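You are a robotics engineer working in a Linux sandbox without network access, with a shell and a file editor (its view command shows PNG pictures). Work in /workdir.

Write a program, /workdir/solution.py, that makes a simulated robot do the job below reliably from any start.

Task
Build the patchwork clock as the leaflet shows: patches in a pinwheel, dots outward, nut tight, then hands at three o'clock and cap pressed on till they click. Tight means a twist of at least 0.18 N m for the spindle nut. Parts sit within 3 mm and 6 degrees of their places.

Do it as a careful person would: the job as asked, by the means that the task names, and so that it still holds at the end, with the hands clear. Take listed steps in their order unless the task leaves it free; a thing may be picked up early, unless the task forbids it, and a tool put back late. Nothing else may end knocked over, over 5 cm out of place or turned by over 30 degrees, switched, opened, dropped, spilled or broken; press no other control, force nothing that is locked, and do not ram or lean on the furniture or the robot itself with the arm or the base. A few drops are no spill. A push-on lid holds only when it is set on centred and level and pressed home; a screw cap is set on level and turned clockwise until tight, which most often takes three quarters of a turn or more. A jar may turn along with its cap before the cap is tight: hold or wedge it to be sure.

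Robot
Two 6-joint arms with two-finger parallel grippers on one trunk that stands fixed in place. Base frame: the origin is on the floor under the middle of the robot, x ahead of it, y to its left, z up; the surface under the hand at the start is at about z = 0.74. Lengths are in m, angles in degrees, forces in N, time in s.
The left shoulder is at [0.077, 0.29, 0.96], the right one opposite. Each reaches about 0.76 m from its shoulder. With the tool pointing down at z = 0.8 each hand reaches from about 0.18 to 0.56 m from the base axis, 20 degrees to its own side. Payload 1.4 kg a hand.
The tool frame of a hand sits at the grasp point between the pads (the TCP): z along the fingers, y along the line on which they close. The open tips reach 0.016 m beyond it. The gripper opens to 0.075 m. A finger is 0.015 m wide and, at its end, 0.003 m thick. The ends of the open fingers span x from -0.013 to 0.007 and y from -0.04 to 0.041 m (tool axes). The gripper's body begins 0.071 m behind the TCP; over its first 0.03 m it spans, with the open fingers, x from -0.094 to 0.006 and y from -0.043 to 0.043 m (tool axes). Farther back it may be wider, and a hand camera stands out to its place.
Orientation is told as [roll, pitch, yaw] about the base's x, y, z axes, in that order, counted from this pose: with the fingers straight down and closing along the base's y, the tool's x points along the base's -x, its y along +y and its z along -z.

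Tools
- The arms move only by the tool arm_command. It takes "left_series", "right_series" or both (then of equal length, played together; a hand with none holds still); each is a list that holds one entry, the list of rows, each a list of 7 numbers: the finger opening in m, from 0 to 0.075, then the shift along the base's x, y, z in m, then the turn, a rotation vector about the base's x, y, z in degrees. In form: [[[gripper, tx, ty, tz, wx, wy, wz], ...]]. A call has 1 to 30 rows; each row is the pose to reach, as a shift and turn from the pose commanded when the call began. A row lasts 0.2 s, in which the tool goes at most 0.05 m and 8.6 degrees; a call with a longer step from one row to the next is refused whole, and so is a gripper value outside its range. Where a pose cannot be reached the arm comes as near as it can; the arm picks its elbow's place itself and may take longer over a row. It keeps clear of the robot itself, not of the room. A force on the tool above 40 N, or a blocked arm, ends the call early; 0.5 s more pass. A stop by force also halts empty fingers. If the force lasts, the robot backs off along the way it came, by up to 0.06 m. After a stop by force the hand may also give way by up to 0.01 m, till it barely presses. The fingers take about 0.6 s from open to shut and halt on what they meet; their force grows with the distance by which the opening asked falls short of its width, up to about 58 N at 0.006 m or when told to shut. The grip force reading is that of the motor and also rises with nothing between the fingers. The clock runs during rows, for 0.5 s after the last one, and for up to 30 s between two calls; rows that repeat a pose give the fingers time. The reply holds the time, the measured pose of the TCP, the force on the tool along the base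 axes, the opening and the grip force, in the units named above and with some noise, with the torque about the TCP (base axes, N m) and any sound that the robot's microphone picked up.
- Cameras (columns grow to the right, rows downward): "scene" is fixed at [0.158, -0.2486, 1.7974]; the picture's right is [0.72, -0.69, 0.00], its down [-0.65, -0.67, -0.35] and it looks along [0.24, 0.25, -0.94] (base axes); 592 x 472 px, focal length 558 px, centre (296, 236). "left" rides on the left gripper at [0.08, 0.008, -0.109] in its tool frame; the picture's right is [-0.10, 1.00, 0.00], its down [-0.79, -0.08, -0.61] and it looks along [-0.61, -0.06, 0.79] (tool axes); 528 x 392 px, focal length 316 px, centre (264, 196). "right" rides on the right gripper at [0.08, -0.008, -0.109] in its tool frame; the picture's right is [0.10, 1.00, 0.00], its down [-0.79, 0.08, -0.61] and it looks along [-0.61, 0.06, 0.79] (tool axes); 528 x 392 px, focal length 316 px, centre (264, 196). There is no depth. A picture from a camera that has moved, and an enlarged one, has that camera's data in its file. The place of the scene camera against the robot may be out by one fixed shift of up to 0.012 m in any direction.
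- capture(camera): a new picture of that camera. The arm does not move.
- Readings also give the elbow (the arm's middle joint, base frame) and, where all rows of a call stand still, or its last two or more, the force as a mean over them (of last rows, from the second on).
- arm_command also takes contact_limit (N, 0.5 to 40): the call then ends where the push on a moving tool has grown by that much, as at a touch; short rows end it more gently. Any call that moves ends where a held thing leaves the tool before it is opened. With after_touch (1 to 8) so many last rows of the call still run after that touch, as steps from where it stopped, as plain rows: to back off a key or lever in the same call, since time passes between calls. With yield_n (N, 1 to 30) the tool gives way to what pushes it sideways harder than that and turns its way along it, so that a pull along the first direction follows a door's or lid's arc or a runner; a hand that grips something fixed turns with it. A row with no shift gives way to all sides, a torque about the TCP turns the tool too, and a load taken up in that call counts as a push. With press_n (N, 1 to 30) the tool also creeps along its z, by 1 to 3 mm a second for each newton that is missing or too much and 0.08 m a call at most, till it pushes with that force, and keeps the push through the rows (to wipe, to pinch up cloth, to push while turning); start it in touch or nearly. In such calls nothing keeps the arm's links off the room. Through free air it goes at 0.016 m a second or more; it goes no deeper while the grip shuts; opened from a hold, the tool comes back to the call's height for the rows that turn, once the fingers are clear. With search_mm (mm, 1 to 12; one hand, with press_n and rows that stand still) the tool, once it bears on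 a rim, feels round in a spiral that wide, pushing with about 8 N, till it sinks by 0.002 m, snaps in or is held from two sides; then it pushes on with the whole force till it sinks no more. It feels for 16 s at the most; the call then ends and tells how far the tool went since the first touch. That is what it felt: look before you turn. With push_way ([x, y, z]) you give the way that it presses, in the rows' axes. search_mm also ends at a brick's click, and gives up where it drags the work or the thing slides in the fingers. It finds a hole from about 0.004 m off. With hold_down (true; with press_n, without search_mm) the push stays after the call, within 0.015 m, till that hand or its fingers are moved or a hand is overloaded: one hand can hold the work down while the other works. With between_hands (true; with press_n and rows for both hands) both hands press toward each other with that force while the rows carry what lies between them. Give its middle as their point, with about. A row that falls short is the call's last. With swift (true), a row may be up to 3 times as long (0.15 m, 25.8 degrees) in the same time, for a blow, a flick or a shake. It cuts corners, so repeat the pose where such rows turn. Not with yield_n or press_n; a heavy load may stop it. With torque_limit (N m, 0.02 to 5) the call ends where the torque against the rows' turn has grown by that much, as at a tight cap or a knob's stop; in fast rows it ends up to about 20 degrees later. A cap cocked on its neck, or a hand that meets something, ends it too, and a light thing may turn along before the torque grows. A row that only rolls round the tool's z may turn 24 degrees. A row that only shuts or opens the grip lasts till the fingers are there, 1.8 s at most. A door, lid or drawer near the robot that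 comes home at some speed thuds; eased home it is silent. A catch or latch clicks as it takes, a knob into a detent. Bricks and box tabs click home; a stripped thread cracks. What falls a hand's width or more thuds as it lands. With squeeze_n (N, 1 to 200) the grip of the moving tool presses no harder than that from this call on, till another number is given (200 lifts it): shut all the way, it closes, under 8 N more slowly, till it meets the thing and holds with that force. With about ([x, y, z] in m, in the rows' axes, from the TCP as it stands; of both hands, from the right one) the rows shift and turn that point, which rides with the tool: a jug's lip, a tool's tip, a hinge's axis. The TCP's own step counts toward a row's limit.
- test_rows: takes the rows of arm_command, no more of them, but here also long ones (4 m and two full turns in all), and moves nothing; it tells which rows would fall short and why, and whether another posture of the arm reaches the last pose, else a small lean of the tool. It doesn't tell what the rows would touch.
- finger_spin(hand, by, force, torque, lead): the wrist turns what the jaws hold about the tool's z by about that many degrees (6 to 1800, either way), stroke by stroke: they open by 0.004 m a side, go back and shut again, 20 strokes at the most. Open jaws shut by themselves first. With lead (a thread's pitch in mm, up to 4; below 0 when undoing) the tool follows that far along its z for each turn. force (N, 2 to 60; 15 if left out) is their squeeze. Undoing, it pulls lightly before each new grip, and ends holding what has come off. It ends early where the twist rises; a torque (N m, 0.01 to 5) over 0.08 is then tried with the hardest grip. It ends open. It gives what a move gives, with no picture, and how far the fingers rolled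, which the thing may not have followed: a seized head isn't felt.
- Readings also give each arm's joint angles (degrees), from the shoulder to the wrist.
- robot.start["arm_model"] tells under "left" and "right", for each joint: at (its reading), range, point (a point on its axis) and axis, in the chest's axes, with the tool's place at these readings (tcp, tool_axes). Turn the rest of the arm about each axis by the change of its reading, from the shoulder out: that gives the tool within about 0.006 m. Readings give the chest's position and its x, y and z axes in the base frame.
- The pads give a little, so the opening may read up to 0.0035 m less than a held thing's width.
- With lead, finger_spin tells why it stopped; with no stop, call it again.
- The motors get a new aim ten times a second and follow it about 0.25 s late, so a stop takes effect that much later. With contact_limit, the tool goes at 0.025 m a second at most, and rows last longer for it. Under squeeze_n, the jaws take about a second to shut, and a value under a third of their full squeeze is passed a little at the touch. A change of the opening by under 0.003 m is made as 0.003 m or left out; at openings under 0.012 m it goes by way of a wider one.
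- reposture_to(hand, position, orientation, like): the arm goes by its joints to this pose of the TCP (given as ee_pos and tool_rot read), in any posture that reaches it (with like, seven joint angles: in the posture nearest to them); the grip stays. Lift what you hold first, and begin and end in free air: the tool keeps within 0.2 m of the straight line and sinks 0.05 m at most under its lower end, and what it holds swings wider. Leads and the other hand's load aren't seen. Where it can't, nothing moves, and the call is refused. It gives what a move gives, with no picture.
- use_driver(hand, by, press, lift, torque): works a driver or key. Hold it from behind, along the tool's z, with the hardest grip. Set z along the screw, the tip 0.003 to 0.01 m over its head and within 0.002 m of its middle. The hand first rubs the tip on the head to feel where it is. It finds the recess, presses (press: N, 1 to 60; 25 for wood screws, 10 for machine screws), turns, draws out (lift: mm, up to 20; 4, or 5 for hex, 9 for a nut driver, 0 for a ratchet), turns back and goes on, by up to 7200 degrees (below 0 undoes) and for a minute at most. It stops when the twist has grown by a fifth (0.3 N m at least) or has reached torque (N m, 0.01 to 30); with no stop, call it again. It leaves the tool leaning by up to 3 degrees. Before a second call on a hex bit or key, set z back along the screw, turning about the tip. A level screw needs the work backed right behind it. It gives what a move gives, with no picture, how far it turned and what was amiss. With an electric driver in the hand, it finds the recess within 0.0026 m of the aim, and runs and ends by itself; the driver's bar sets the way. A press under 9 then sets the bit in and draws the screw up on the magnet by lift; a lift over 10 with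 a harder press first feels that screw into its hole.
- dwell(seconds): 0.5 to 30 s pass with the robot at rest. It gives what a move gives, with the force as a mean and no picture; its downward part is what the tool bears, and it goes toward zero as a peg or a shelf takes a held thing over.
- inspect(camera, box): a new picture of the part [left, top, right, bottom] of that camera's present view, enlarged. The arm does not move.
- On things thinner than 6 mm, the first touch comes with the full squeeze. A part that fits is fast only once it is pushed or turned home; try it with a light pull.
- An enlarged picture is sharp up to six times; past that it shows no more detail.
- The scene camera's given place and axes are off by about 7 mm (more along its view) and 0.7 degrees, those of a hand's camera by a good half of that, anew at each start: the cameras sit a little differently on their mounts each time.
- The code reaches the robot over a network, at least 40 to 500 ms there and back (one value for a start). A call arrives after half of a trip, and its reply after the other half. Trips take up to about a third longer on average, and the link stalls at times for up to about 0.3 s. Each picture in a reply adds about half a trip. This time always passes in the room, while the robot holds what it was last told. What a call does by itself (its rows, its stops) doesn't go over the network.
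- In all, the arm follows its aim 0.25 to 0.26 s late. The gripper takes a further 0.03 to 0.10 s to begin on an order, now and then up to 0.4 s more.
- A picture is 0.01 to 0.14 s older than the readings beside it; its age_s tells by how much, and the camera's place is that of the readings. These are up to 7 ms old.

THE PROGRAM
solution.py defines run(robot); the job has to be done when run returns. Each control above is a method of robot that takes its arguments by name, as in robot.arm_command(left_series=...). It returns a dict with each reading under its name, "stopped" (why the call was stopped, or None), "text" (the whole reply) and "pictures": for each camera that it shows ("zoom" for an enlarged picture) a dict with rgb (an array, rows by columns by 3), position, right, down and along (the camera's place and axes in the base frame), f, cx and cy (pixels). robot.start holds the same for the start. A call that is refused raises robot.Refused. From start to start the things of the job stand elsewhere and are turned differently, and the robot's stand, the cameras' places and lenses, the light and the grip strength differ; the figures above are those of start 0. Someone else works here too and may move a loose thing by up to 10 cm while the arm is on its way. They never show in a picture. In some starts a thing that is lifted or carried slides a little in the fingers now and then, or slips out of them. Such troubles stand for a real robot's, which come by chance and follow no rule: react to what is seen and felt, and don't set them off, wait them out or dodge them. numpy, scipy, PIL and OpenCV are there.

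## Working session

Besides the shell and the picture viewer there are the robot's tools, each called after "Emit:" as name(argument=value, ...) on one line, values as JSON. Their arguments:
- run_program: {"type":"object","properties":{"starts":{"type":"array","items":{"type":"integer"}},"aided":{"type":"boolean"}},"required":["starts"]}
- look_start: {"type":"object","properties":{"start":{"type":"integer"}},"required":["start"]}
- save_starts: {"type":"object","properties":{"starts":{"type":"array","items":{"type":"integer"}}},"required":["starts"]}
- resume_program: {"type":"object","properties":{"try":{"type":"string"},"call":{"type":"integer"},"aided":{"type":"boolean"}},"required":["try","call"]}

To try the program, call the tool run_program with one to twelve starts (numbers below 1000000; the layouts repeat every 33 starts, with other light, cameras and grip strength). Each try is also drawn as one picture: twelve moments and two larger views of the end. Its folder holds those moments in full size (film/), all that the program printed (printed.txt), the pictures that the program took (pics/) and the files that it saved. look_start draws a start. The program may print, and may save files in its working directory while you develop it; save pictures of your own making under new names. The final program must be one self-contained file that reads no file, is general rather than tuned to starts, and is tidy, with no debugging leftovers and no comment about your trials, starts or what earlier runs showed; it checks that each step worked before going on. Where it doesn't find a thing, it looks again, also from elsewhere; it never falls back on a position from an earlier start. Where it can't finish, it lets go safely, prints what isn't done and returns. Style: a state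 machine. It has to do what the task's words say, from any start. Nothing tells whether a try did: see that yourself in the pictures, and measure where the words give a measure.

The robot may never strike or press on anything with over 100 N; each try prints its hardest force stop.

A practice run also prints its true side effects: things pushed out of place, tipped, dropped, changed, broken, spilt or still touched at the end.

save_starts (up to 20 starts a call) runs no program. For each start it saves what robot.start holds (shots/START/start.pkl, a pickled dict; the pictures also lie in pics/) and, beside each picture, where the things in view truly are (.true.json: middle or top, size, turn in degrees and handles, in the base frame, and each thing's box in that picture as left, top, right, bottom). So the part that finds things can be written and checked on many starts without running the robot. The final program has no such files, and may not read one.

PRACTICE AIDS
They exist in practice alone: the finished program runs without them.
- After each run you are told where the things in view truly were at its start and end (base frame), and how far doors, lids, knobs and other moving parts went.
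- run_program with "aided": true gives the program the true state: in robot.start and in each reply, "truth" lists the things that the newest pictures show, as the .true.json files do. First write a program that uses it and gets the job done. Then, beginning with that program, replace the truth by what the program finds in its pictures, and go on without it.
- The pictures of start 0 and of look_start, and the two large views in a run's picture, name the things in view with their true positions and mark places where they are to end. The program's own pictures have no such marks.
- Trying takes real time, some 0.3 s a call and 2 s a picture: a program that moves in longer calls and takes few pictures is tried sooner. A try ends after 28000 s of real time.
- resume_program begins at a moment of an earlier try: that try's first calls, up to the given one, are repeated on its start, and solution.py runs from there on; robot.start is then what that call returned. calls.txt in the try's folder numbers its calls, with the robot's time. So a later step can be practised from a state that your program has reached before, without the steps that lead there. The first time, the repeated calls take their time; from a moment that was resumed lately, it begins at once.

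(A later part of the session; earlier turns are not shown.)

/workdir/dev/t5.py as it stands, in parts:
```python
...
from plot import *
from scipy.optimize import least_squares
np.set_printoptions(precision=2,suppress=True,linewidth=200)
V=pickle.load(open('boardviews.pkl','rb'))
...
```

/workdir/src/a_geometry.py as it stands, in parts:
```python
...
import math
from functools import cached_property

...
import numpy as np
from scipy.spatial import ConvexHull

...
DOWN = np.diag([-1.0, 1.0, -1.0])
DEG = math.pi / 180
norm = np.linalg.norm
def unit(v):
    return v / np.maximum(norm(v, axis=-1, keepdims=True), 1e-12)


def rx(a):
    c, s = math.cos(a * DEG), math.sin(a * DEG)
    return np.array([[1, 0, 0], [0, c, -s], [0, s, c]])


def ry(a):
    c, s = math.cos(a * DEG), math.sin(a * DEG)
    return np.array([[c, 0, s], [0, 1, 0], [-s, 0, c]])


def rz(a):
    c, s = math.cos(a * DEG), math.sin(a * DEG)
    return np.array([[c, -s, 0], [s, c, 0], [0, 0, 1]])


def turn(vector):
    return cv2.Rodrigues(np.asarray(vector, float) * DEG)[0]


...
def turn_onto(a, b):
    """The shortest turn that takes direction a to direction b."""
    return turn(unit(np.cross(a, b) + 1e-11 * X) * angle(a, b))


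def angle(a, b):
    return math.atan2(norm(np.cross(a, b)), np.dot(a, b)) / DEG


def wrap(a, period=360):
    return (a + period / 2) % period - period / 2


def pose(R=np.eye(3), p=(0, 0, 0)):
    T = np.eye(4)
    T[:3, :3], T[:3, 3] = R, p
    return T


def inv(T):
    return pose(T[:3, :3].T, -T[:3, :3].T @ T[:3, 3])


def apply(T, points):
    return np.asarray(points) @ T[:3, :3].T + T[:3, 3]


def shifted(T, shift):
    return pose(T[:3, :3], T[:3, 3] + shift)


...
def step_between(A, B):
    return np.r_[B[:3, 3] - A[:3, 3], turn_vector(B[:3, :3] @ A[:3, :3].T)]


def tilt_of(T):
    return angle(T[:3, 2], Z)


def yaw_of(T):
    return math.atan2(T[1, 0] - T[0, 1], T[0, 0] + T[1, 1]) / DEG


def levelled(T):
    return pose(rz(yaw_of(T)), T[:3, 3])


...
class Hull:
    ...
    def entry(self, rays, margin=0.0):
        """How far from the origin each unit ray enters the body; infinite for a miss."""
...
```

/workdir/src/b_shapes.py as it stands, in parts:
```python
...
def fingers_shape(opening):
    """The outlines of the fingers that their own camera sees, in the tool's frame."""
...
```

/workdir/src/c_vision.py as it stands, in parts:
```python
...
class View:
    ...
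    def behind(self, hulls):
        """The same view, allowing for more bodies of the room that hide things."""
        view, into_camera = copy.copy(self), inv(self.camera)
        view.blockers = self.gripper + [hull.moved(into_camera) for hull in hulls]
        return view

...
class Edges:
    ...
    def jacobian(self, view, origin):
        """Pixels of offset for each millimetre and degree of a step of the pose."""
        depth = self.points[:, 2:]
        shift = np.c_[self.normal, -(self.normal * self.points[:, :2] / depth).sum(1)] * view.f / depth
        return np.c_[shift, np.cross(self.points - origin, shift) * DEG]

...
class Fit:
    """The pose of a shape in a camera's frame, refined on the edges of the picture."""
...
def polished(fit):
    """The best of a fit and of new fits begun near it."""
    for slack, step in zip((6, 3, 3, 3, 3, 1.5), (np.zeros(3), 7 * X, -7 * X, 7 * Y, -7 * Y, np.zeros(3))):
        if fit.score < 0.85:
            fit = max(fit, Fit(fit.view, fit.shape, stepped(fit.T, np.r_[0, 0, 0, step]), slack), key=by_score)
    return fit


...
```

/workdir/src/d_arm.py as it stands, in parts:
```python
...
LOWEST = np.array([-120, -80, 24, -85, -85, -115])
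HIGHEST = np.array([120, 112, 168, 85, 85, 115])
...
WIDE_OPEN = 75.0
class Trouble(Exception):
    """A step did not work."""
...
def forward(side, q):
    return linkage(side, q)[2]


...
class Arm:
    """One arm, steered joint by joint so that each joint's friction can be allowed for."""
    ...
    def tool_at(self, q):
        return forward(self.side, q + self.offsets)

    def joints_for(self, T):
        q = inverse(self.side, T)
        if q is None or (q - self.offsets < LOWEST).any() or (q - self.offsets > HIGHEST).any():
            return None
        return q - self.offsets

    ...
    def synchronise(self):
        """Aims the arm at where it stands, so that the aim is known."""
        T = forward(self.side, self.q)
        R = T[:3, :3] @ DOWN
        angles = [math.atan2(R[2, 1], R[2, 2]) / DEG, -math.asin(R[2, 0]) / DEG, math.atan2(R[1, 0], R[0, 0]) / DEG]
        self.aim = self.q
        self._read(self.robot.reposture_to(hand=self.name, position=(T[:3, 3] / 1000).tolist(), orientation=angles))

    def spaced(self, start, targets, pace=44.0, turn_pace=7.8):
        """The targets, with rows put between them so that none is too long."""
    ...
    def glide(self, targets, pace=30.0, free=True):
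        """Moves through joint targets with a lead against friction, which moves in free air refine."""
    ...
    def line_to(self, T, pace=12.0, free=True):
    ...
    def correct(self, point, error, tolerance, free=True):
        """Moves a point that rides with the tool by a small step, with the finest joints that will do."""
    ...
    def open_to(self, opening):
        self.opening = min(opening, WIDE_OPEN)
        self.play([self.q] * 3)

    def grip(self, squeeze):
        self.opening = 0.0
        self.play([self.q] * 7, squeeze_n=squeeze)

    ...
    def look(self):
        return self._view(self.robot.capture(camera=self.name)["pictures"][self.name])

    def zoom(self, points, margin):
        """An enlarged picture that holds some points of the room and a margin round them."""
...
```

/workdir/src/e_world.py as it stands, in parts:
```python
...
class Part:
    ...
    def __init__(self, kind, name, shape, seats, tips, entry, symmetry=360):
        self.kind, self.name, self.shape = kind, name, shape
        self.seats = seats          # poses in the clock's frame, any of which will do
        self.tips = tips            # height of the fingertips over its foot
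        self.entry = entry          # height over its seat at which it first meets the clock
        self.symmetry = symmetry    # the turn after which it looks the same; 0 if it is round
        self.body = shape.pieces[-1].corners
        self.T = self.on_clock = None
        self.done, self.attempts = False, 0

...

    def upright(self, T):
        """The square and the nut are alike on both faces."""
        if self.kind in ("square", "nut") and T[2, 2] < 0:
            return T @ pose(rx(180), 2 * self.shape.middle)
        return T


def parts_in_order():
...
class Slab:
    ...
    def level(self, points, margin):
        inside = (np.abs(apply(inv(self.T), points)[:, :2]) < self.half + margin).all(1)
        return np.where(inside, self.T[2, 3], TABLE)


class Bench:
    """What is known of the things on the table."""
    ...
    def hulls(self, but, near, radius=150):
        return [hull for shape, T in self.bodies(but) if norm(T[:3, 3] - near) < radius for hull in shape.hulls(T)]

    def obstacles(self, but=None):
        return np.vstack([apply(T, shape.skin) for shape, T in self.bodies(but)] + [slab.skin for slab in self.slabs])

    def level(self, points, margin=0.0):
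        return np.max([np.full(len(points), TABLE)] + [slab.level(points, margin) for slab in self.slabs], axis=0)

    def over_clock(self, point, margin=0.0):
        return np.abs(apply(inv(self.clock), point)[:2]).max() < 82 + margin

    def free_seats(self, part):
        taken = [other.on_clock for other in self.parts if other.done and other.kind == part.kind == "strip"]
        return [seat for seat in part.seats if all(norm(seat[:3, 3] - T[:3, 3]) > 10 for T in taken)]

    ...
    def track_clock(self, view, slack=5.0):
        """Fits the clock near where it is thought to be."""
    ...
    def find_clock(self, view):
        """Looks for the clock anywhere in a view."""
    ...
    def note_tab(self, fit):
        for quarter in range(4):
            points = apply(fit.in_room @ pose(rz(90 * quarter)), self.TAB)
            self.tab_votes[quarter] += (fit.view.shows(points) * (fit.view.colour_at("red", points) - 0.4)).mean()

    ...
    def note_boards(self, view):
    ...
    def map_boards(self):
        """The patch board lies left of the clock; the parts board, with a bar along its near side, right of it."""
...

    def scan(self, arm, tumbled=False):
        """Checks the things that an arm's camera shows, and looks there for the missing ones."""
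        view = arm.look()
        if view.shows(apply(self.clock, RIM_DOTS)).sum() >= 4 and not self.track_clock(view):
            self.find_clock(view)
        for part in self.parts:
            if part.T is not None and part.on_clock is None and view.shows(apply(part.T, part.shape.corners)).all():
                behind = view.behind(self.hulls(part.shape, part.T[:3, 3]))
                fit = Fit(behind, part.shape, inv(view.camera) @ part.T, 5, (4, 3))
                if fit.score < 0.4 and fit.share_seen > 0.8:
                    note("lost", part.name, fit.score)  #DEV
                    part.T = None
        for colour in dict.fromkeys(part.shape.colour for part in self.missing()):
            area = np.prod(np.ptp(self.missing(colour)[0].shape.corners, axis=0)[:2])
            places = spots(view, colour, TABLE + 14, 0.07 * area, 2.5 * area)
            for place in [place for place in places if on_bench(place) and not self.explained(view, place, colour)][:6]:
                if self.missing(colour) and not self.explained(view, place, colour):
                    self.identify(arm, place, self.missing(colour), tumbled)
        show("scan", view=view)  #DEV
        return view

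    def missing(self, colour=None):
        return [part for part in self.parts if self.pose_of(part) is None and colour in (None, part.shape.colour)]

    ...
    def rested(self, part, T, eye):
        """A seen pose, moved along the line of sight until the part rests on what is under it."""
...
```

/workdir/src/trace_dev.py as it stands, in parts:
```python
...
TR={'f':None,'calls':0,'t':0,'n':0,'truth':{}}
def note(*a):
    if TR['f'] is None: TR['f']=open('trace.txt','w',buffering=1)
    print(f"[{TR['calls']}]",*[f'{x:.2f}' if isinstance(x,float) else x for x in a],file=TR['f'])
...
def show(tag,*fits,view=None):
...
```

```bash
cd /workdir && cat > src/f_plan.py <<'E'
from e_world import *  #DEV


# ---------------------------------------------------------------- planning

HOVER = 32.0
RELAY_COST = 3.0
PITCHES = (-20, -10, 0, 6, 12, 18, 24, 30, 36, 42)
FINGER_Z, FINGER_REAR, FINGER_THICKNESS = np.array(FINGER_SECTIONS)[::-1].T


def gripper_corners(opening):
    half = [(x, opening / 2 + y, z) for z, rear, thick in FINGER_SECTIONS
            for x in (rear, FINGER_FRONT) for y in (0, thick)]
    half = np.array(half + [(6, 48, -57), (-94, 48, -57), (99, 32, -94), (113, 32, -114)])
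    return np.r_[half, half * (1, -1, 1)]


def clearance(T, narrowest, widest, points):
    """How far the gripper stays from some points while its fingers move between two openings."""
    x, y, z = apply(inv(T), points).T
    y = np.abs(y)
    finger = np.max([x - FINGER_FRONT, 0.75 * (np.interp(z, FINGER_Z, FINGER_REAR) - x), narrowest / 2 - y,
                     y - widest / 2 - np.interp(z, FINGER_Z, FINGER_THICKNESS), z - FINGER_Z[-1]], axis=0)
    palm = np.max([np.abs(x + 44) - 53, y - 51, z + 54], axis=0)
    camera = np.max([np.abs(x - 56) - 60, y - 36, z + 88], axis=0)
    return np.min([finger, palm, camera], initial=50)


def grasp_pose(part, azimuth, pitch, along=0.0):
    """The tool in the part's frame; the azimuth is the way that the camera faces."""
    R = ry(-pitch) @ DOWN
    lowest = min((R @ (x, 0, FINGER_Z[-1]))[2] for x in (FINGER_FRONT, FINGER_REAR[-1]))
    pad = R @ (0.5 + max(pitch, 0) / 12, 0, 12)
    return pose(rz(azimuth)) @ pose(R, (along - pad[0], 0, part.tips - lowest))


def width_across(part, grasp):
    return np.ptp(part.body @ grasp[:3, 1])


@dataclass
class Choice:
    """An arm, a pose (its meaning is the planner's), the opening that has room there, and a cost."""
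    cost: float = math.inf
    arm: Arm = None
    T: np.ndarray = None
    opening: float = WIDE_OPEN


def cheapest(choices):
    return min(choices, key=lambda choice: choice.cost, default=Choice())


class Planner:
    """Weighs the ways to take one part and to put it somewhere."""

    def __init__(self, bench, arms, part):
        self.bench, self.arms, self.part = bench, arms, part
        self.points = bench.obstacles(part.shape)
        self._near = {}

    def strain(self, arm, T):
        """The cost of a tool pose for its nearness to the ends of the joints' ranges."""
        q = arm.joints_for(T)
        if q is None or T[1, 3] * arm.side < -230:
            return math.inf
        return 2.5 * np.exp(-np.minimum(q - LOWEST, HIGHEST - q) / (5, 5, 8, 4, 5, 5)).sum()

    def room(self, T, width, rise):
        """The cost of a tool pose and of the way to it for their nearness to things, and the best opening."""
        key = tuple(np.rint(T[:2, 3] / 40))
        if key not in self._near:
            self._near[key] = self.points[norm(self.points[:, :2] - np.multiply(key, 40), axis=1) < 140]
        points, found = self._near[key], []
        corners = apply(T, gripper_corners(width + 10))
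        if corners[:, 2].min() < TABLE - 0.5 or self.bench.near_leaflet(corners):
            return math.inf, 0
        points = points[points[:, 2] > corners[:, 2].min() - 0.5]
        for spare, penalty in ((8, 0), (5, 0.3), (3, 1.0)):
            opening = min(width + 2 * spare, WIDE_OPEN)
            gap = min(clearance(shifted(T, rise * share), width, opening, points) for share in (0, 0.35))
            found.append((penalty + 4 * math.exp(-gap / 1.5) if gap > -1.5 else math.inf, opening))
            if gap > 4:
                break
        return min(found)

    def grasps(self, any_way=False):
        """Grasps with their costs; any_way adds those that are only fit for moving the part about."""
        part = self.part
        azimuths = {"square": range(0, 360, 90), "patch": range(0, 360, 90),
                    "strip": range(0, 360, 90 if any_way else 180),
                    "hand": (0, 12, -12, 25, -25, 180, 168, 192, 155, 205)}.get(part.kind, range(0, 360, 15))
        for azimuth, pitch in itertools.product(azimuths, PITCHES):
            cost = ((pitch - 6) / (26 if any_way else 14)) ** 2
            if part.kind == "hand":
                cost += (wrap(azimuth, 180) / 35) ** 2
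            for along in (0, -10) if part.kind in ("strip", "patch") and not any_way else (0,):
                yield cost - along / 25, grasp_pose(part, azimuth, pitch, along)

    def taking(self, arm, T, grasp):
        """The best way to close on the part at a pose; the choice's pose is the tool's in the part's frame."""
        tool, width, found = T @ grasp, width_across(self.part, grasp), []
        slope = math.asin(tool[2, 1]) / DEG
        pivot = pose(p=apply(tool, 12 * Z))
        for roll, lift in [(0, 0)] if tilt_of(T) < 1 else itertools.product((0, slope / 2, slope), (0, 2.5)):
            rolled = pivot @ pose(turn(unit(np.cross(Z, tool[:3, 1])) * roll), lift * Z) @ inv(pivot) @ tool
            rise = way_out(rolled)
            cost = (roll / 12) ** 2 + lift / 4 + (angle(rolled[:3, 2], -Z) / 50) ** 2 + self.strain(arm, rolled)
            if cost < math.inf and self.strain(arm, shifted(rolled, rise)) < math.inf:
                crowding, opening = self.room(rolled, width + 9 * abs(roll) * DEG, rise)
                found.append(Choice(cost + crowding, arm, inv(T) @ rolled, opening))
        return cheapest(found)

    def seating(self, arm, grasp):
        """The best seat for the part when it is held so; the choice's pose is the seat."""
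        width, found = width_across(self.part, grasp), []
        for seat in self.bench.free_seats(self.part):
            tool, rise = self.bench.clock @ seat @ grasp, (self.part.entry + 14) * Z
            cost = self.strain(arm, shifted(tool, rise))
            if cost < math.inf:
                found.append((max(cost, self.strain(arm, tool)), seat, tool))
        best = Choice()
        for cost, seat, tool in sorted(found, key=lambda entry: entry[0]):
            if cost + 0.05 < best.cost:
                crowding, opening = self.room(tool, width, 30 * Z)
                best = cheapest([best, Choice(cost + crowding, arm, seat, opening)])
        return best

    @cached_property
    def seatable(self):
        """Each arm and grasp with which the part could be seated, with its cost."""
        found, known = [], {}
        for arm, (cost, grasp) in itertools.product(self.arms, self.grasps()):
            key = (arm.name, round(grasp[2, 0], 3)) if self.part.symmetry < 360 else len(known)
            if key not in known:
                known[key] = self.seating(arm, grasp).cost
            found.append((cost + known[key], arm, grasp))
        return sorted((entry for entry in found if entry[0] < math.inf), key=lambda entry: entry[0])

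    def direct(self, T, limit=math.inf):
        """The best way to take the part from a pose straight to its seat."""
        best = Choice()
        for cost, arm, grasp in self.seatable:
            if cost + 0.1 < min(best.cost, limit):
                choice = self.taking(arm, T, grasp)
                best = cheapest([best, replace(choice, cost=choice.cost + cost + self.shunned(arm, grasp))])
        return best

    def shunned(self, arm, grasp):
        return sum(1.5 for name, failed in self.part.failed_grasps
                   if name == arm.name and norm(step_between(failed, grasp)[3:]) < 20)

    def free_places(self):
        """Level places with room round them, those that are easiest for both arms first."""
        cells = np.array(list(itertools.product(range(240, 500, 20), range(-200, 320, 20), [TABLE])), float)
        things = self.points[self.points[:, 2] > TABLE + 6.5]
        gaps = cKDTree(things[:, :2]).query(cells[:, :2])[0] - norm(self.part.shape.corners[:, :2], axis=1).max()
        levels = np.array([self.bench.level(cells, margin) for margin in (-28, 28)])
        cells[:, 2] = levels[0]
        costs = np.hypot(cells[:, 0] - 60, np.abs(cells[:, 1]) + 300) / 40 + 6 * np.exp(-gaps / 20)
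        places = []
        for i in np.argsort(costs):
            if gaps[i] > 10 and levels[0, i] == levels[1, i] and not self.bench.over_clock(cells[i]):
                if len(places) < 3 and all(norm(cells[i] - place) > 65 for place in places):
                    places.append(cells[i])
        return places

    @cached_property
    def stages(self):
        """Poses on the table from which the part could go straight to its seat, with the cost of that."""
        foot = self.part.shape.corners[:, 2].min()
        poses = [pose(rz(yaw), place - foot * Z) for place in self.free_places()
                 for yaw in range(0, self.part.symmetry or 1, 30)]
        found = [(self.direct(T).cost, T) for T in poses]
        return sorted(((cost, T @ pose(rz(yaw))) for cost, T in found if cost < math.inf
                       for yaw in range(0, 360, self.part.symmetry or 30)), key=lambda entry: entry[0])

    def staging(self, arm, grasp):
        """The best place to set the part down when it is held so; the choice's pose is the part's."""
        best = Choice()
        for cost, T in self.stages:
            tool = T @ grasp
            tool[2, 3] += max(0, TABLE + 8 - apply(tool, gripper_corners(0)[:4])[:, 2].min())
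            cost += self.strain(arm, tool)
            if cost + 0.1 < best.cost and self.strain(arm, shifted(tool, way_out(tool))) < math.inf:
                crowding, opening = self.room(tool, width_across(self.part, grasp), way_out(tool))
                best = cheapest([best, Choice(cost + crowding, arm, T, opening)])
        return best

    def first_grasp(self):
        """The grasp that begins the best way to the seat, straight or by a stage on the table."""
        best = self.direct(self.part.T)
        if self.seatable and best.cost > self.seatable[0][0] + RELAY_COST * (1 + self.part.relays):
            takings = []
            for arm, (cost, grasp) in itertools.product(self.arms, self.grasps(True)):
                choice = self.taking(arm, self.part.T, grasp)
                cost += choice.cost + self.shunned(arm, grasp) + RELAY_COST * (1 + self.part.relays)
                takings.append((replace(choice, cost=cost), grasp))
            for choice, grasp in sorted(takings, key=lambda entry: entry[0].cost):
                if self.stages and choice.cost + self.stages[0][0] + 0.2 < best.cost:
                    best = cheapest([best, replace(choice, cost=choice.cost + self.staging(choice.arm, grasp).cost)])
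        return best


def way_out(tool):
    """The step from a grasp to the pose from which it is approached."""
    return HOVER * unit(Z - 2 * tool[:3, 2])


def viewpoint(arm, target, distance, swing=0.0, roll=0.0, pitch=0.0):
    """Joint angles at which an arm's camera sees a point above its fingertips, leaning out as far as it must."""
    heading = math.atan2(target[1] - 300 * arm.side, target[0] - 60) / DEG
    sight = arm.mount[:3, :3] @ unit(np.array([0, -0.25, 1]))
    for ease, lean in itertools.product((1, 0.6, 0), (0, 6, -6, 12, -12, 18, -20, 24, 30, 36)):
        R = rz(heading + ease * swing) @ ry(-pitch - lean) @ rx(ease * roll) @ DOWN
        T = pose(R, target - R @ (arm.mount[:3, 3] + distance * sight))
        T[2, 3] = max(T[2, 3], CLOCK_FLOOR + SPINDLE_TOP + 55)
        q = arm.joints_for(T)
        if q is not None and T[1, 3] * arm.side > -180 and 200 < T[0, 3] < 570:
            return q
    return None
E
python3 - <<'E'
s=open('/workdir/src/a_geometry.py').read()
s=s.replace('from functools','from dataclasses import dataclass, replace\nfrom functools').replace('import ConvexHull','import ConvexHull, cKDTree')
open('/workdir/src/a_geometry.py','w').write(s)
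s=open('/workdir/src/e_world.py').read()
s=s.replace("self.done, self.attempts = False, 0","self.done, self.attempts, self.relays, self.failed_grasps = False, 0, 0, []")
s=s.replace('''    def free_seats(''','''    def near_leaflet(self, points):
        """The leaflet leans back behind the parts board."""
        return (points[:, 0] > self.slabs[1].T[0, 3] + 200 + 0.25 * (points[:, 2] - TABLE)).any()

    def free_seats(''')
open('/workdir/src/e_world.py','w').write(s)
E
cat > src/g_job.py <<'E'
from f_plan import *  #DEV


# ---------------------------------------------------------------- the job

SQUEEZE = 35
CALIBRATION_VIEWS = [(330, 0, 0, 0), (280, 55, 8, 10), (290, 80, -12, -5), (270, 5, 0, 25),
                     (280, -55, -8, 10), (290, -80, 12, -5)]


class Job:
    """A state machine: each state is a method that does one step and returns the next state."""

    def __init__(self, robot):
        self.robot, self.bench = robot, Bench()
        self.arms = [Arm(robot, "left"), Arm(robot, "right")]
        self.arm = self.part = self.choice = self.held = None

    def run(self, state):
        while state:
            checkpoint(self, state)  #DEV
            try:
                state = state()
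            except (Trouble, self.robot.Refused) as trouble:
                note("TROUBLE", trouble)  #DEV
                state = self.recover

    # Moving about

    def use(self, arm):
        """Parks the other arm if it was at work."""
        if self.arm not in (None, arm):
            self.travel(self.arm.rest)
        self.arm = arm

    def rising(self, q):
        """Joint angles from q upward until the gripper and its load clear everything on the table."""
        arm, path = self.arm, [q]
        corners = gripper_corners(arm.width)
        if self.held is not None:
            corners = np.r_[corners, apply(self.held, self.part.shape.corners)]
        for _ in range(20):
            tool = arm.tool_at(path[-1])
            points = apply(tool, corners)
            apart = 0 if self.bench.clock is None else norm((points - self.bench.clock[:3, 3])[:, :2], axis=1)
            lack = (np.interp(apart, (130, 200), (TABLE + 112, TABLE + 65)) - points[:, 2]).max()
            if lack < 2:
                break
            rise = min(lack, 20)
            q = arm.joints_for(shifted(tool, rise * Z))
            if q is None:
                q = path[-1] + np.eye(6)[1] * rise / jacobian(arm.side, path[-1], tool[:3, 3])[2, 1]
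            path.append(q)
        return path

    def travel(self, goal):
        if goal is None:
            raise Trouble("a pose is out of reach")
        up, down = self.rising(self.arm.q), self.rising(goal)
        across = [self.rising(q)[-1] for q in self.arm.spaced(up[-1], down[-1:], 34, 6)]
        self.arm.glide(up[1:] + across + down[-2::-1], 38)

    def steer(self, measure, tolerance, tries=12):
        """Corrects the arm until measure() gives a point and an error within the tolerance."""
        tolerance = np.array(tolerance, float)
        for _ in range(tries):
            point, error = measure()
            note("  steer", error)  #DEV
            if (np.abs(error) < tolerance).all():
                return True
            self.arm.correct(point, error, tolerance)
        return (np.abs(measure()[1]) < 2 * tolerance).all()

    def steer_tool(self, T, tolerance):
        return self.steer(lambda: (self.arm.tool[:3, 3], step_between(self.arm.tool, T)), tolerance)

    def look_at(self, arm, target, *how):
        q = viewpoint(arm, np.array(target, float), *how)
        if q is not None:
            self.use(arm)
            arm.opening = WIDE_OPEN
            self.travel(q)
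        return q is not None

    # Seeing at close range

    def see(self, T, slack, margin=8.0, spread=(4, 4)):
        """Fits the present part near a pose in an enlarged picture."""
        shape = self.part.shape
        view = self.arm.zoom(apply(T, shape.corners), margin).behind(self.bench.hulls(shape, T[:3, 3]))
        fit = Fit(view, shape, inv(view.camera) @ T, slack, spread)
        if fit.score < 0.55 or slack > 2:
            fit = polished(fit)
        show(self.part.name, fit)  #DEV
        return fit

    def see_held(self, slack=1.5):
        fit = self.see(self.arm.tool @ self.held, slack)
        seen = self.arm.mount @ fit.T
        note("  held", fit.score, fit.share_seen, step_between(self.held, seen), "w", self.arm.width)  #DEV
        if self.arm.width < width_across(self.part, inv(self.held)) - 6:
            raise Trouble(f"the {self.part.name} is not in the fingers")
        if fit.score > 0.4:
            self.held = seen
        return fit

    def see_clock(self):
        """The clock's pose as the working arm's camera sees it now."""
        view = self.arm.look()
        if self.held is not None:
            view.gripper = view.gripper + self.part.shape.hulls(inv(self.arm.mount) @ self.held)
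        fit = self.bench.track_clock(view, 3) or self.bench.track_clock(view, 10) or self.bench.find_clock(view)
        if not fit:
            raise Trouble("the clock is not where it was")
        return fit

    # States

    def begin(self):
        for arm in self.arms:
            arm.synchronise()
            arm.glide([arm.rest])
        return self.calibrate

    def calibrate(self):
        """Learns each camera's mount from its fingers, and the joints' offsets from views of the clock."""
        bench, sightings = self.bench, []
        for arm in self.arms:
            self.seek_clock(arm)
            nominal, mounts = inv(arm.mount), []
            for how in CALIBRATION_VIEWS:
                if self.look_at(arm, bench.clock[:3, 3], *how):
                    view = arm.look()
                    fit = bench.find_clock(view)
                    if fit:
                        bench.note_tab(fit)
                        sightings.append((arm, arm.q, fit.T))
                    view.blockers = []
                    fit = Fit(view, fingers_shape(arm.width), nominal, 8, (6, 0.2))
                    if fit.score > 0.6:
                        mounts.append(inv(fit.T)[:3, 3])
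                        arm.mount = inv(pose(nominal[:3, :3], np.median([fit.T[:3, 3]] if False else self._m(arm, fit), axis=0)))
        fit_offsets(self.arms, sightings)
        arm, q, T = sightings[-1]
        bench.clock = levelled(arm.tool_at(q) @ arm.mount @ T) @ pose(rz(90 * bench.tab_votes.argmax()))
        note("tab", bench.tab_votes, bench.clock[:3, 3], yaw_of(bench.clock))  #DEV
        return self.survey
E
echo
```

```text
(no output)
```

```bash
cd /workdir && python3 - <<'E'
s=open('src/g_job.py').read()
s=s[:s.index('    def calibrate(self):')]+'''    def calibrate(self):
        """Learns each camera's mount from its fingers, and the joints' offsets from views of the clock."""
        bench, sightings = self.bench, []
        for arm in self.arms:
            self.seek_clock(arm)
            nominal, tips = inv(arm.mount), []
            for how in CALIBRATION_VIEWS:
                if self.look_at(arm, bench.clock[:3, 3], *how):
                    view = arm.look()
                    clock = bench.find_clock(view)
                    if clock:
                        bench.note_tab(clock)
                        sightings.append((arm, arm.q, clock.T))
                    view.blockers = []
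                    fingers = Fit(view, fingers_shape(arm.width), nominal, 8, (6, 0.2))
                    if fingers.score > 0.6:
                        tips.append(fingers.T[:3, 3])
                        arm.mount = inv(pose(nominal[:3, :3], np.median(tips, axis=0)))
            note("mount", len(tips), np.median(tips, axis=0) - nominal[:3, 3], np.std(tips, axis=0))  #DEV
        misfit = fit_offsets(self.arms, sightings)
        quarters = bench.tab_votes.argmax()
        arm, q, T = sightings[-1]
        bench.clock = levelled(arm.tool_at(q) @ arm.mount @ T) @ pose(rz(90 * quarters))
        bench.tab_votes = np.roll(bench.tab_votes, -quarters)
        note("calibrated", len(sightings), misfit, bench.tab_votes, bench.clock[:3, 3], yaw_of(bench.clock))  #DEV
        self.calibrations += 1
        return self.calibrate if (misfit > 4 or bench.tab_votes[0] < 0.3) and self.calibrations < 3 else self.survey

    def seek_clock(self, arm):
        places = [] if self.bench.clock is None else [self.bench.clock[:2, 3]]
        places += itertools.product((450, 570, 330), (50, 200, -100))
        for swing, place in itertools.product((0, 40), places):
            if self.look_at(arm, (*place, CLOCK_FLOOR), 350, swing) and self.bench.find_clock(arm.look()):
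                return
        raise Trouble("the clock is nowhere to be seen")

    def survey(self):
        """Maps the boards and the parts on either side of the clock."""
        bench = self.bench
        for arm in reversed(self.arms):
            for ahead in (-120, -20, 70):
                if self.look_at(arm, bench.clock[:3, 3] + (ahead, 230 * arm.side, -20), 340):
                    bench.note_boards(bench.scan(arm))
        bench.map_boards()
        for part in bench.parts:
            if part.T is not None:
                part.T = bench.rested(part, part.T, part.T[:3, 3] + Z)
        dump_world(self)  #DEV
        return self.choose

    def choose(self):
        """Takes up the leaflet's next step."""
        self.part = next((part for part in self.bench.parts if not part.done), None)
        if self.part is None:
            return self.finish
        self.part.attempts += 1
        note("PART", self.part.name, self.part.attempts)  #DEV
        if self.part.attempts > MOST_ATTEMPTS:
            return self.finish
        return self.find if self.part.T is None else self.plan

    def find(self):
        """Searches the table for the part, beginning where it was last known to be."""
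        part, bench = self.part, self.bench
        last = part.last_seen
        if last is None:
            last = bench.clock[:3, 3] + Y * (230 if part.kind == "patch" else -230)
        grid = np.array(list(itertools.product((230, 360, 490, 620), (-450, -280, -100, 100, 280, 450))))
        grid = grid[np.argsort(norm(grid - last[:2], axis=1))]
        looks = [(last[:2], 240, swing) for swing in (0, 50, -50)]
        looks += [(place, 300, swing) for swing in (0, 45) for place in grid]
        for place, distance, swing in looks:
            arm = self.arm if self.arm.side * place[1] > -40 else self.arms[int(place[1] < 0)]
            if self.look_at(arm, (*place, TABLE + 10), distance, swing):
                bench.scan(arm, part)
                if part.T is not None:
                    return self.plan
        return self.finish

    def plan(self):
        self.choice = Planner(self.bench, self.arms, self.part).first_grasp()
        tell_choice(self, "plan", self.choice, self.part.T)  #DEV
        if self.choice.arm is None:
            raise Trouble(f"there is no way to take the {self.part.name}")
        return self.approach

    def approach(self):
        """Hovers over the part and checks that it, and what is round it, are where they were."""
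        part, bench, choice = self.part, self.bench, self.choice
        arm, planned = choice.arm, part.T
        part.last_seen, tool = planned[:3, 3], planned @ choice.T
        self.use(arm)
        arm.opening = WIDE_OPEN
        self.travel(arm.joints_for(shifted(tool, way_out(tool))))
        bench.scan(arm, part)
        if part.T is None:
            return self.choose
        fit = self.see(part.T, 5, 12, (6, 6))
        if fit.score < 0.45:
            part.T = None
            return self.choose
        self.sighted = part.turned_like(fit.in_room, planned)
        part.T = bench.rested(part, self.sighted, arm.camera[:3, 3])
        change = step_between(planned, part.T)
        note("approach", fit.score, change, step_between(part.T, self.sighted))  #DEV
        crowding, _ = Planner(bench, self.arms, part).room(part.T @ choice.T, width_across(part, choice.T),
                                                           way_out(tool))
        return self.choose if norm(change[:3]) > 10 or norm(change[3:]) > 10 or crowding > choice.cost + 2 else self.pick

    def pick(self):
        """Lowers the open fingers round the part by sight, grips it and lifts it."""
        arm, part, grasp = self.arm, self.part, self.choice.T
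        rise = way_out(part.T @ grasp)

        def goal(share):
            return shifted(pose(part.T[:3, :3], apply(self.sighted, part.hub) - part.T[:3, :3] @ part.hub) @ grasp,
                           rise * share)

        def measure(share):
            fit = self.see(self.sighted, 2, spread=(2, 1.5))
            if fit.score > 0.4:
                self.sighted = part.turned_like(fit.in_room, part.T)
            elif share:
                raise Trouble(f"the {part.name} is not where it was")
            tip = pose(p=12 * Z)
            return apply(arm.tool, 12 * Z), step_between(arm.tool @ tip, goal(share) @ tip)

        above = (part.body[:, 2].max() - part.tips + 6) / rise[2]
        arm.opening = self.choice.opening
        arm.line_to(goal(above))
        self.steer(lambda: measure(above), (1.5, 1.5, 3, 2, 2, 2))
        arm.line_to(goal(0.03), 6)
        self.steer(lambda: measure(0), (0.9, 0.9, 0.9, 2.5, 2.5, 1.5))
        self.held = inv(arm.tool) @ self.sighted
        arm.grip(SQUEEZE)
        part.T = None
        centred = turn_onto(self.held[:3, 2], unit(self.held[:3, 2] * (1, 0, 1))) @ self.held[:3, :3]
        self.held = pose(centred, apply(self.held, part.hub) * (1, 0, 1) - centred @ part.hub)
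        arm.line_to(shifted(arm.tool, 0.8 * rise), free=False)
        if self.see_held(4).score < 0.4:
            raise Trouble(f"the {part.name} does not sit in the fingers as it should")
        return self.carry

    def carry(self):
        """Decides from the way the part sits in the fingers whether it can go to its seat."""
        planner, grasp = Planner(self.bench, self.arms, self.part), inv(self.held)
        seating = planner.seating(self.arm, grasp)
        seating.cost += planner.unfitness(grasp)
        tell_choice(self, "seating", seating, None)  #DEV
        if seating.cost > (planner.seatable[0][0] if planner.seatable else 0) + RELAY_COST * (1 + self.part.relays):
            self.choice = planner.staging(self.arm, grasp)
            tell_choice(self, "staging", self.choice, None)  #DEV
            if self.choice.cost + RELAY_COST * (1 + self.part.relays) < seating.cost:
                return self.set_down
        if seating.cost == math.inf:
            raise Trouble(f"there is nowhere to put the {self.part.name}")
        self.choice = seating
        return self.seat

    def set_down(self):
        """Sets the part on the table, to be taken again in a better way."""
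        arm, part = self.arm, self.part
        tool = self.choice.T @ inv(self.held)
        tool[2, 3] += max(0, TABLE + 0.5 - apply(tool, gripper_corners(arm.width))[:, 2].min())
        rise = way_out(tool)
        self.travel(arm.joints_for(shifted(tool, rise)))
        self.see_held(3)
        part.last_seen = tool[:3, 3]
        arm.line_to(shifted(tool, 4 * Z), 8)
        self.steer_tool(shifted(tool, 3 * Z), (4, 4, 1.5, 1.5, 1.5, 3))
        arm.line_to(shifted(arm.tool, (tool[2, 3] - arm.tool[2, 3] - 0.5) * Z), 2, free=False)
        landed = arm.tool @ self.held
        note("set down", step_between(self.choice.T, landed))  #DEV
        self.let_go(self.choice.opening, rise)
        part.T = pose(rz(yaw_of(landed)), (*landed[:2, 3], self.choice.T[2, 3]))
        part.relays += 1
        return self.choose

    def let_go(self, opening, rise):
        self.arm.open_to(opening)
        self.held = None
        self.arm.line_to(shifted(self.arm.tool, rise), 8, free=False)

    def seat_error(self):
        """Sees the held part and the clock; gives the part's foot and its step to the seat."""
        self.see_held()
        clock, here = self.see_clock().in_room, self.arm.tool @ self.held
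        foot = pose(p=Z * self.part.shape.corners[:, 2].min())
        goal = self.part.turned_like(clock @ self.choice.T, here)
        return (here @ foot)[:3, 3], step_between(here @ foot, goal @ foot)

    def seat(self):
        """Brings the part over its seat and lowers it there by sight."""
        arm, part, bench = self.arm, self.part, self.bench
        tool = bench.clock @ self.choice.T @ inv(self.held)
        hover = arm.joints_for(shifted(tool, (part.entry + 14) * Z))
        self.travel(hover)
        part.last_seen = tool[:3, 3]
        self.see_held(4)
        stalls, lowest = 0, math.inf
        for _ in range(50):
            point, error = self.seat_error()
            height, aside = -error[2], norm(error[:2])
            gap = height - part.entry
            note("  seat", error, "gap", gap, "F", arm.force, "clock", bench.clock[:3, 3])  #DEV
            if height < 0.8:
                break
            allowed = 0.5 + 0.12 * max(gap - 1, 0)
            aligned = aside < allowed and np.abs(error[3:]).max() < 1.6
            drop = min(height + 0.5, 6) if gap < -1.5 else max(1.5, 0.7 * gap) * aligned
            stalls = stalls + (drop > 0) if height > lowest - 0.3 else 0
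            lowest = min(lowest, height)
            if stalls > 5:
                note("stalled")  #DEV
                break
            error[2] = -drop
            slack = 1 + max(gap - 3, 0) / 6
            tilt = 0.7 if gap > 6 else 1.5
            arm.correct(point, error, np.array([0.25 * slack, 0.25 * slack, 0.6 * slack + (drop == 0) * 0.5, tilt, tilt, 0.8]),
                        gap > 2)
        return self.release

    def release(self):
        part = self.part
        self.let_go(self.choice.opening, 25 * Z)
        self.arm.open_to(WIDE_OPEN)
        clock = self.see_clock().in_room
        fit = self.see(clock @ self.choice.T, 4)
        part.on_clock = inv(clock) @ fit.in_room
        note("RESULT", part.name, fit.score, step_between(self.choice.T, part.on_clock))  #DEV
        part.done = True
        return self.choose

    def recover(self):
        return None

    def finish(self):
        self.travel(self.arm.rest)
        return None


def run(robot):
    job = Job(robot)
    job.run(job.begin)
'''
s=s.replace("        self.arm = self.part = self.choice = self.held = None\n","        self.arm = self.part = self.choice = self.held = self.sighted = None\n        self.calibrations = 0\n").replace("SQUEEZE = 35\n","SQUEEZE = 35\nMOST_ATTEMPTS = 12\n")
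open('src/g_job.py','w').write(s)

s=open('src/d_arm.py').read()
s+='''

def fit_offsets(arms, sightings):
    """Sets the joint offsets and camera tilts with which all sightings of the clock agree; gives the misfit."""
    tips = pose(p=15 * Z)

    def settings(x, arm):
        own = x[4:].reshape(2, 9)[arms.index(arm)]
        return own[:6], tips @ pose(turn(own[6:])) @ inv(tips) @ arm.mount

    def residuals(x):
        clock, rows = pose(rz(x[3]), x[:3] + CLOCK_FLOOR * Z), []
        for arm, q, T in sightings:
            offsets, mount = settings(x, arm)
            rows += list(step_between(clock, forward(arm.side, q + offsets) @ mount @ T) * (1, 1, 1, 4, 4, 4))
        return np.r_[rows, x[2] / 0.3, x[4:] / np.tile([2] * 6 + [0.4] * 3, 2)]

    if any(sum(seen is arm for seen, _, _ in sightings) < 2 for arm in arms):
        raise Trouble("too few views of the clock")
    arm, q, T = sightings[0]
    first = arm.tool_at(q) @ arm.mount @ T
    result = least_squares(residuals, np.r_[first[:2, 3], 0, yaw_of(first), np.zeros(18)], loss="soft_l1", f_scale=2)
    for arm in arms:
        arm.offsets, arm.mount = settings(result.x, arm)
    note("offsets", result.x, result.fun[:6 * len(sightings)].reshape(-1, 6).std(0))  #DEV
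    return np.abs(result.fun[:6 * len(sightings)]).max()
'''
open('src/d_arm.py','w').write(s)
s=open('src/a_geometry.py').read()
s=s.replace('from scipy.spatial','from scipy.optimize import least_squares\nfrom scipy.spatial')
open('src/a_geometry.py','w').write(s)
s=open('src/e_world.py').read()
s=s.replace("        self.T = self.on_clock = None\n","        self.hub = self.body.mean(0)\n        self.T = self.on_clock = self.last_seen = None\n")
s=s.replace('''    def upright(self, T):''','''    def turned_like(self, T, other):
        """Of the poses that look the same as T, the one nearest to another."""
        yaw = yaw_of(inv(T) @ other)
        return T @ pose(rz(yaw - wrap(yaw, self.symmetry) if self.symmetry else yaw))

    def upright(self, T):''')
s=s.replace("def scan(self, arm, tumbled=False):","def scan(self, arm, wanted=None):")
s=s.replace('''        for colour in dict.fromkeys(part.shape.colour for part in self.missing()):
''','''        for colour in dict.fromkeys(part.shape.colour for part in self.missing()):
            tumbled = wanted is not None and wanted.shape.colour == colour
''')
s=s.replace('''                    part.T = None
        for colour''','''                    part.T, part.last_seen = None, part.T[:3, 3]
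        for colour''')
open('src/e_world.py','w').write(s)
s=open('src/f_plan.py').read()
s=s.replace('''            cost = ((pitch - 6) / (26 if any_way else 14)) ** 2
            if part.kind == "hand":
                cost += (wrap(azimuth, 180) / 35) ** 2
            for along in (0, -10) if part.kind in ("strip", "patch") and not any_way else (0,):
                yield cost - along / 25, grasp_pose(part, azimuth, pitch, along)
''','''            for along in (0, -10) if part.kind in ("strip", "patch") and not any_way else (0,):
                grasp = grasp_pose(part, azimuth, pitch, along)
                yield ((pitch - 6) / 26) ** 2 if any_way else self.unfitness(grasp) - along / 25, grasp

    def unfitness(self, grasp):
        """The cost of seating a part with a grasp that gives the camera a poor view of it."""
        pitch = math.atan2(-grasp[2, 0], -grasp[2, 2]) / DEG
        askew = abs(math.asin(np.clip(grasp[0, 1], -1, 1))) / DEG
        if self.part.kind == "strip" and askew > 30:
            return math.inf
        return ((pitch - 6) / 14) ** 2 + (self.part.kind == "hand") * (askew / 35) ** 2
''')
s=s.replace('''            tool[2, 3] += max(0, TABLE + 8 - apply(tool, gripper_corners(0)[:4])[:, 2].min())
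''','''            tool[2, 3] += max(0, TABLE + 1 - T[2, 3] - lowest)
''').replace('''        best = Choice()
        for cost, T in self.stages:''','''        best, lowest = Choice(), apply(grasp, gripper_corners(width_across(self.part, grasp) + 10))[:, 2].min()
        for cost, T in self.stages:''')
open('src/f_plan.py','w').write(s)
E
cat >> src/trace_dev.py <<'E'
class Counted:
    def __init__(s,robot): s._r=robot;s.start=robot.start;s.Refused=robot.Refused
    def __getattr__(s,k):
        f=getattr(s._r,k)
        def g(**kw):
            TR['calls']+=1;r=f(**kw)
            for t in r.get('truth') or []: TR['truth'][t['name']]=t
            return r
        return g
class _P(pickle.Pickler):
    def persistent_id(s,o): return 'robot' if isinstance(o,Counted) else None
def checkpoint(job,state):
    note('STATE',state.__name__,'t',TR['t'],'cpu',time.process_time())
    os.makedirs('ck',exist_ok=True)
    for a in job.arms: a.first_picture={k:v for k,v in a.first_picture.items() if k!='rgb'}
    with open(f"ck/{TR['calls']:04d}_{state.__name__}.pkl",'wb') as f: _P(f).dump(job)
    if TR.get('hook'): TR['hook'](job,state)
def restore(path,robot):
    class U(pickle.Unpickler):
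        def persistent_load(s,i): return robot
    job=U(open(path,'rb')).load();n,st=os.path.basename(path)[:-4].split('_',1);TR['calls']=int(n)
    import e_world
    for p,q in zip(job.bench.parts,e_world.parts_in_order()):
        for k,v in vars(q).items():
            if k in('shape','seats','tips','entry','body','hub') or not hasattr(p,k): setattr(p,k,v)
    fresh=e_world.Bench()
    for k,v in vars(fresh).items():
        if k.endswith('shape') or not hasattr(job.bench,k): setattr(job.bench,k,v)
    if robot is not None:
        import g_job
        st0=robot.start;robot.start=pickle.load(open('/workdir/shots/0/start.pkl','rb'));j=g_job.Job(robot);robot.start=st0
        for o,n in [(job,j)]+list(zip(job.arms,j.arms)):
            for k,v in vars(n).items():
                if not hasattr(o,k): setattr(o,k,v)
    return job,getattr(job,st,None)
def dump_world(job):
    from a_geometry import yaw_of,tilt_of,apply
    for p in job.bench.parts:
        note('   ',p.name,*((apply(p.T,p.shape.middle),yaw_of(p.T),tilt_of(p.T)) if p.T is not None else ('missing',)))
def tell_choice(job,tag,c,T):
    if c.arm is None: return note(tag,'none')
    note(tag,c.arm.name,float(c.cost),'open',float(c.opening),c.T[:3,3],*(('q',c.arm.joints_for(T@c.T),'pitch',float(np.degrees(np.arctan2(-c.T[2,0],-c.T[2,2])))) if T is not None else ()))
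E
cat > dev/devsol.py <<'E'
import os
os.environ['OPENBLAS_NUM_THREADS']='1'
import sys,traceback
sys.path.insert(0,'/workdir/src')
from g_job import *
def main(robot,resume=None,hook=None,after=None,pics=True):
    robot=Counted(robot);TR['pics']=pics;TR['hook']=hook
    try:
        if resume: job,state=restore(resume,robot)
        else: job=Job(robot);state=job.begin
        if after: after(job,state)
        else: job.run(state)
    except StopIteration: pass
    except Exception:
        note(traceback.format_exc());print(traceback.format_exc()[-600:])
    note('END',TR['t'])
E
cat > solution.py <<'E'
import sys; sys.path.insert(0,'/workdir/dev')
from devsol import *
def hook(job,state):
    if state.__name__=='choose' and job.bench.parts[1].done: raise StopIteration
def run(robot): main(robot,hook=hook)
E
python3 -c "import solution"
```

```text
(no output)
```

Emit:
run_program(starts=[1,2])

```text
start 1: the program ran to its end; ended at 263 s after 234 calls; force stops 0; side effects: none; picture: runs/014_start1/film.png
truly, at the start (base frame, m): clock board middle [0.443, -0.009, 0.782], turned -89.0 degrees; clock patch middle [0.357, 0.148, 0.756], turned 98.0 degrees; clock patch middle [0.36, 0.234, 0.757], turned -36.0 degrees; clock patch middle [0.574, 0.178, 0.756], turned -179.0 degrees; clock patch middle [0.576, 0.283, 0.756], turned 41.0 degrees; hour strip middle [0.562, -0.136, 0.753], turned -87.0 degrees; hour strip middle [0.55, -0.202, 0.753], turned -90.0 degrees; hour strip middle [0.558, -0.284, 0.753], turned 58.0 degrees; hour strip middle [0.476, -0.258, 0.753], turned -86.0 degrees; centre square middle [0.423, -0.128, 0.755], turned 49.0 degrees; spindle nut middle [0.458, -0.204, 0.75], turned 125.0 degrees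; hour hand middle [0.381, -0.182, 0.757], turned 166.0 degrees; minute hand middle [0.28, -0.267, 0.744], turned -141.0 degrees; clock parts board middle [0.48, -0.23, 0.746], turned -90.0 degrees; patch board middle [0.465, 0.215, 0.743], turned -90.0 degrees
truly, at the end (base frame, m): clock board middle [0.442, -0.009, 0.782], turned -89.0 degrees; clock patch middle [0.357, 0.148, 0.756], turned 98.0 degrees; clock patch middle [0.36, 0.234, 0.757], turned -36.0 degrees; clock patch middle [0.574, 0.178, 0.756], turned -179.0 degrees; clock patch middle [0.576, 0.283, 0.756], turned 41.0 degrees; hour strip middle [0.562, -0.136, 0.753], turned -87.0 degrees; hour strip middle [0.43, 0.031, 0.771], turned 1.0 degrees; centre square middle [0.431, -0.009, 0.779], turned 0.0 degrees; spindle nut middle [0.458, -0.204, 0.75], turned 125.0 degrees; hour hand middle [0.381, -0.182, 0.757], turned 166.0 degrees; minute hand middle [0.28, -0.267, 0.744], turned -141.0 degrees; patch board middle [0.465, 0.215, 0.743], turned -90.0 degrees; clock parts board middle [0.48, -0.23, 0.746], turned -90.0 degrees; clock leaflet middle [0.762, -0.081, 0.873], turned -91.0 degrees

start 2: the program ran to its end; ended at 374 s after 377 calls; force stops 0; side effects: none; picture: runs/014_start2/film.png
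truly, at the start (base frame, m): clock board middle [0.457, 0.05, 0.782], turned -90.0 degrees; clock patch middle [0.378, 0.178, 0.758], turned 12.0 degrees; clock patch middle [0.386, 0.313, 0.758], turned -45.0 degrees; clock patch middle [0.556, 0.25, 0.758], turned -147.0 degrees; clock patch middle [0.496, 0.343, 0.758], turned -60.0 degrees; hour strip middle [0.534, -0.095, 0.753], turned 0.0 degrees; hour strip middle [0.55, -0.152, 0.753], turned -90.0 degrees; hour strip middle [0.55, -0.208, 0.753], turned -90.0 degrees; hour strip middle [0.584, -0.28, 0.753], turned 19.0 degrees; centre square middle [0.478, -0.106, 0.755], turned 73.0 degrees; spindle nut middle [0.46, -0.18, 0.75], turned 180.0 degrees; hour hand middle [0.419, -0.124, 0.75], turned -87.0 degrees; minute hand middle [0.231, -0.169, 0.744], turned -3.0 degrees; spindle cap middle [0.435, -0.266, 0.752], turned -72.0 degrees; patch board middle [0.465, 0.265, 0.743], turned -90.0 degrees; clock parts board middle [0.48, -0.18, 0.746], turned -90.0 degrees
truly, at the end (base frame, m): clock board middle [0.457, 0.05, 0.782], turned -90.0 degrees; clock patch middle [0.378, 0.178, 0.758], turned 12.0 degrees; clock patch middle [0.386, 0.313, 0.758], turned -45.0 degrees; clock patch middle [0.556, 0.25, 0.758], turned -147.0 degrees; clock patch middle [0.496, 0.343, 0.758], turned -60.0 degrees; hour strip middle [0.444, 0.009, 0.771], turned -180.0 degrees; hour strip middle [0.55, -0.152, 0.753], turned -90.0 degrees; hour strip middle [0.55, -0.208, 0.753], turned -90.0 degrees; hour strip middle [0.584, -0.28, 0.753], turned 19.0 degrees; centre square middle [0.444, 0.05, 0.779], turned 90.0 degrees; spindle nut middle [0.46, -0.18, 0.75], turned 180.0 degrees; hour hand middle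 [0.419, -0.124, 0.75], turned -87.0 degrees; spindle cap middle [0.435, -0.266, 0.752], turned -72.0 degrees; clock parts board middle [0.48, -0.18, 0.746], turned -90.0 degrees; patch board middle [0.465, 0.265, 0.743], turned -90.0 degrees; clock leaflet middle [0.766, 0.096, 0.873], turned -88.0 degrees
```

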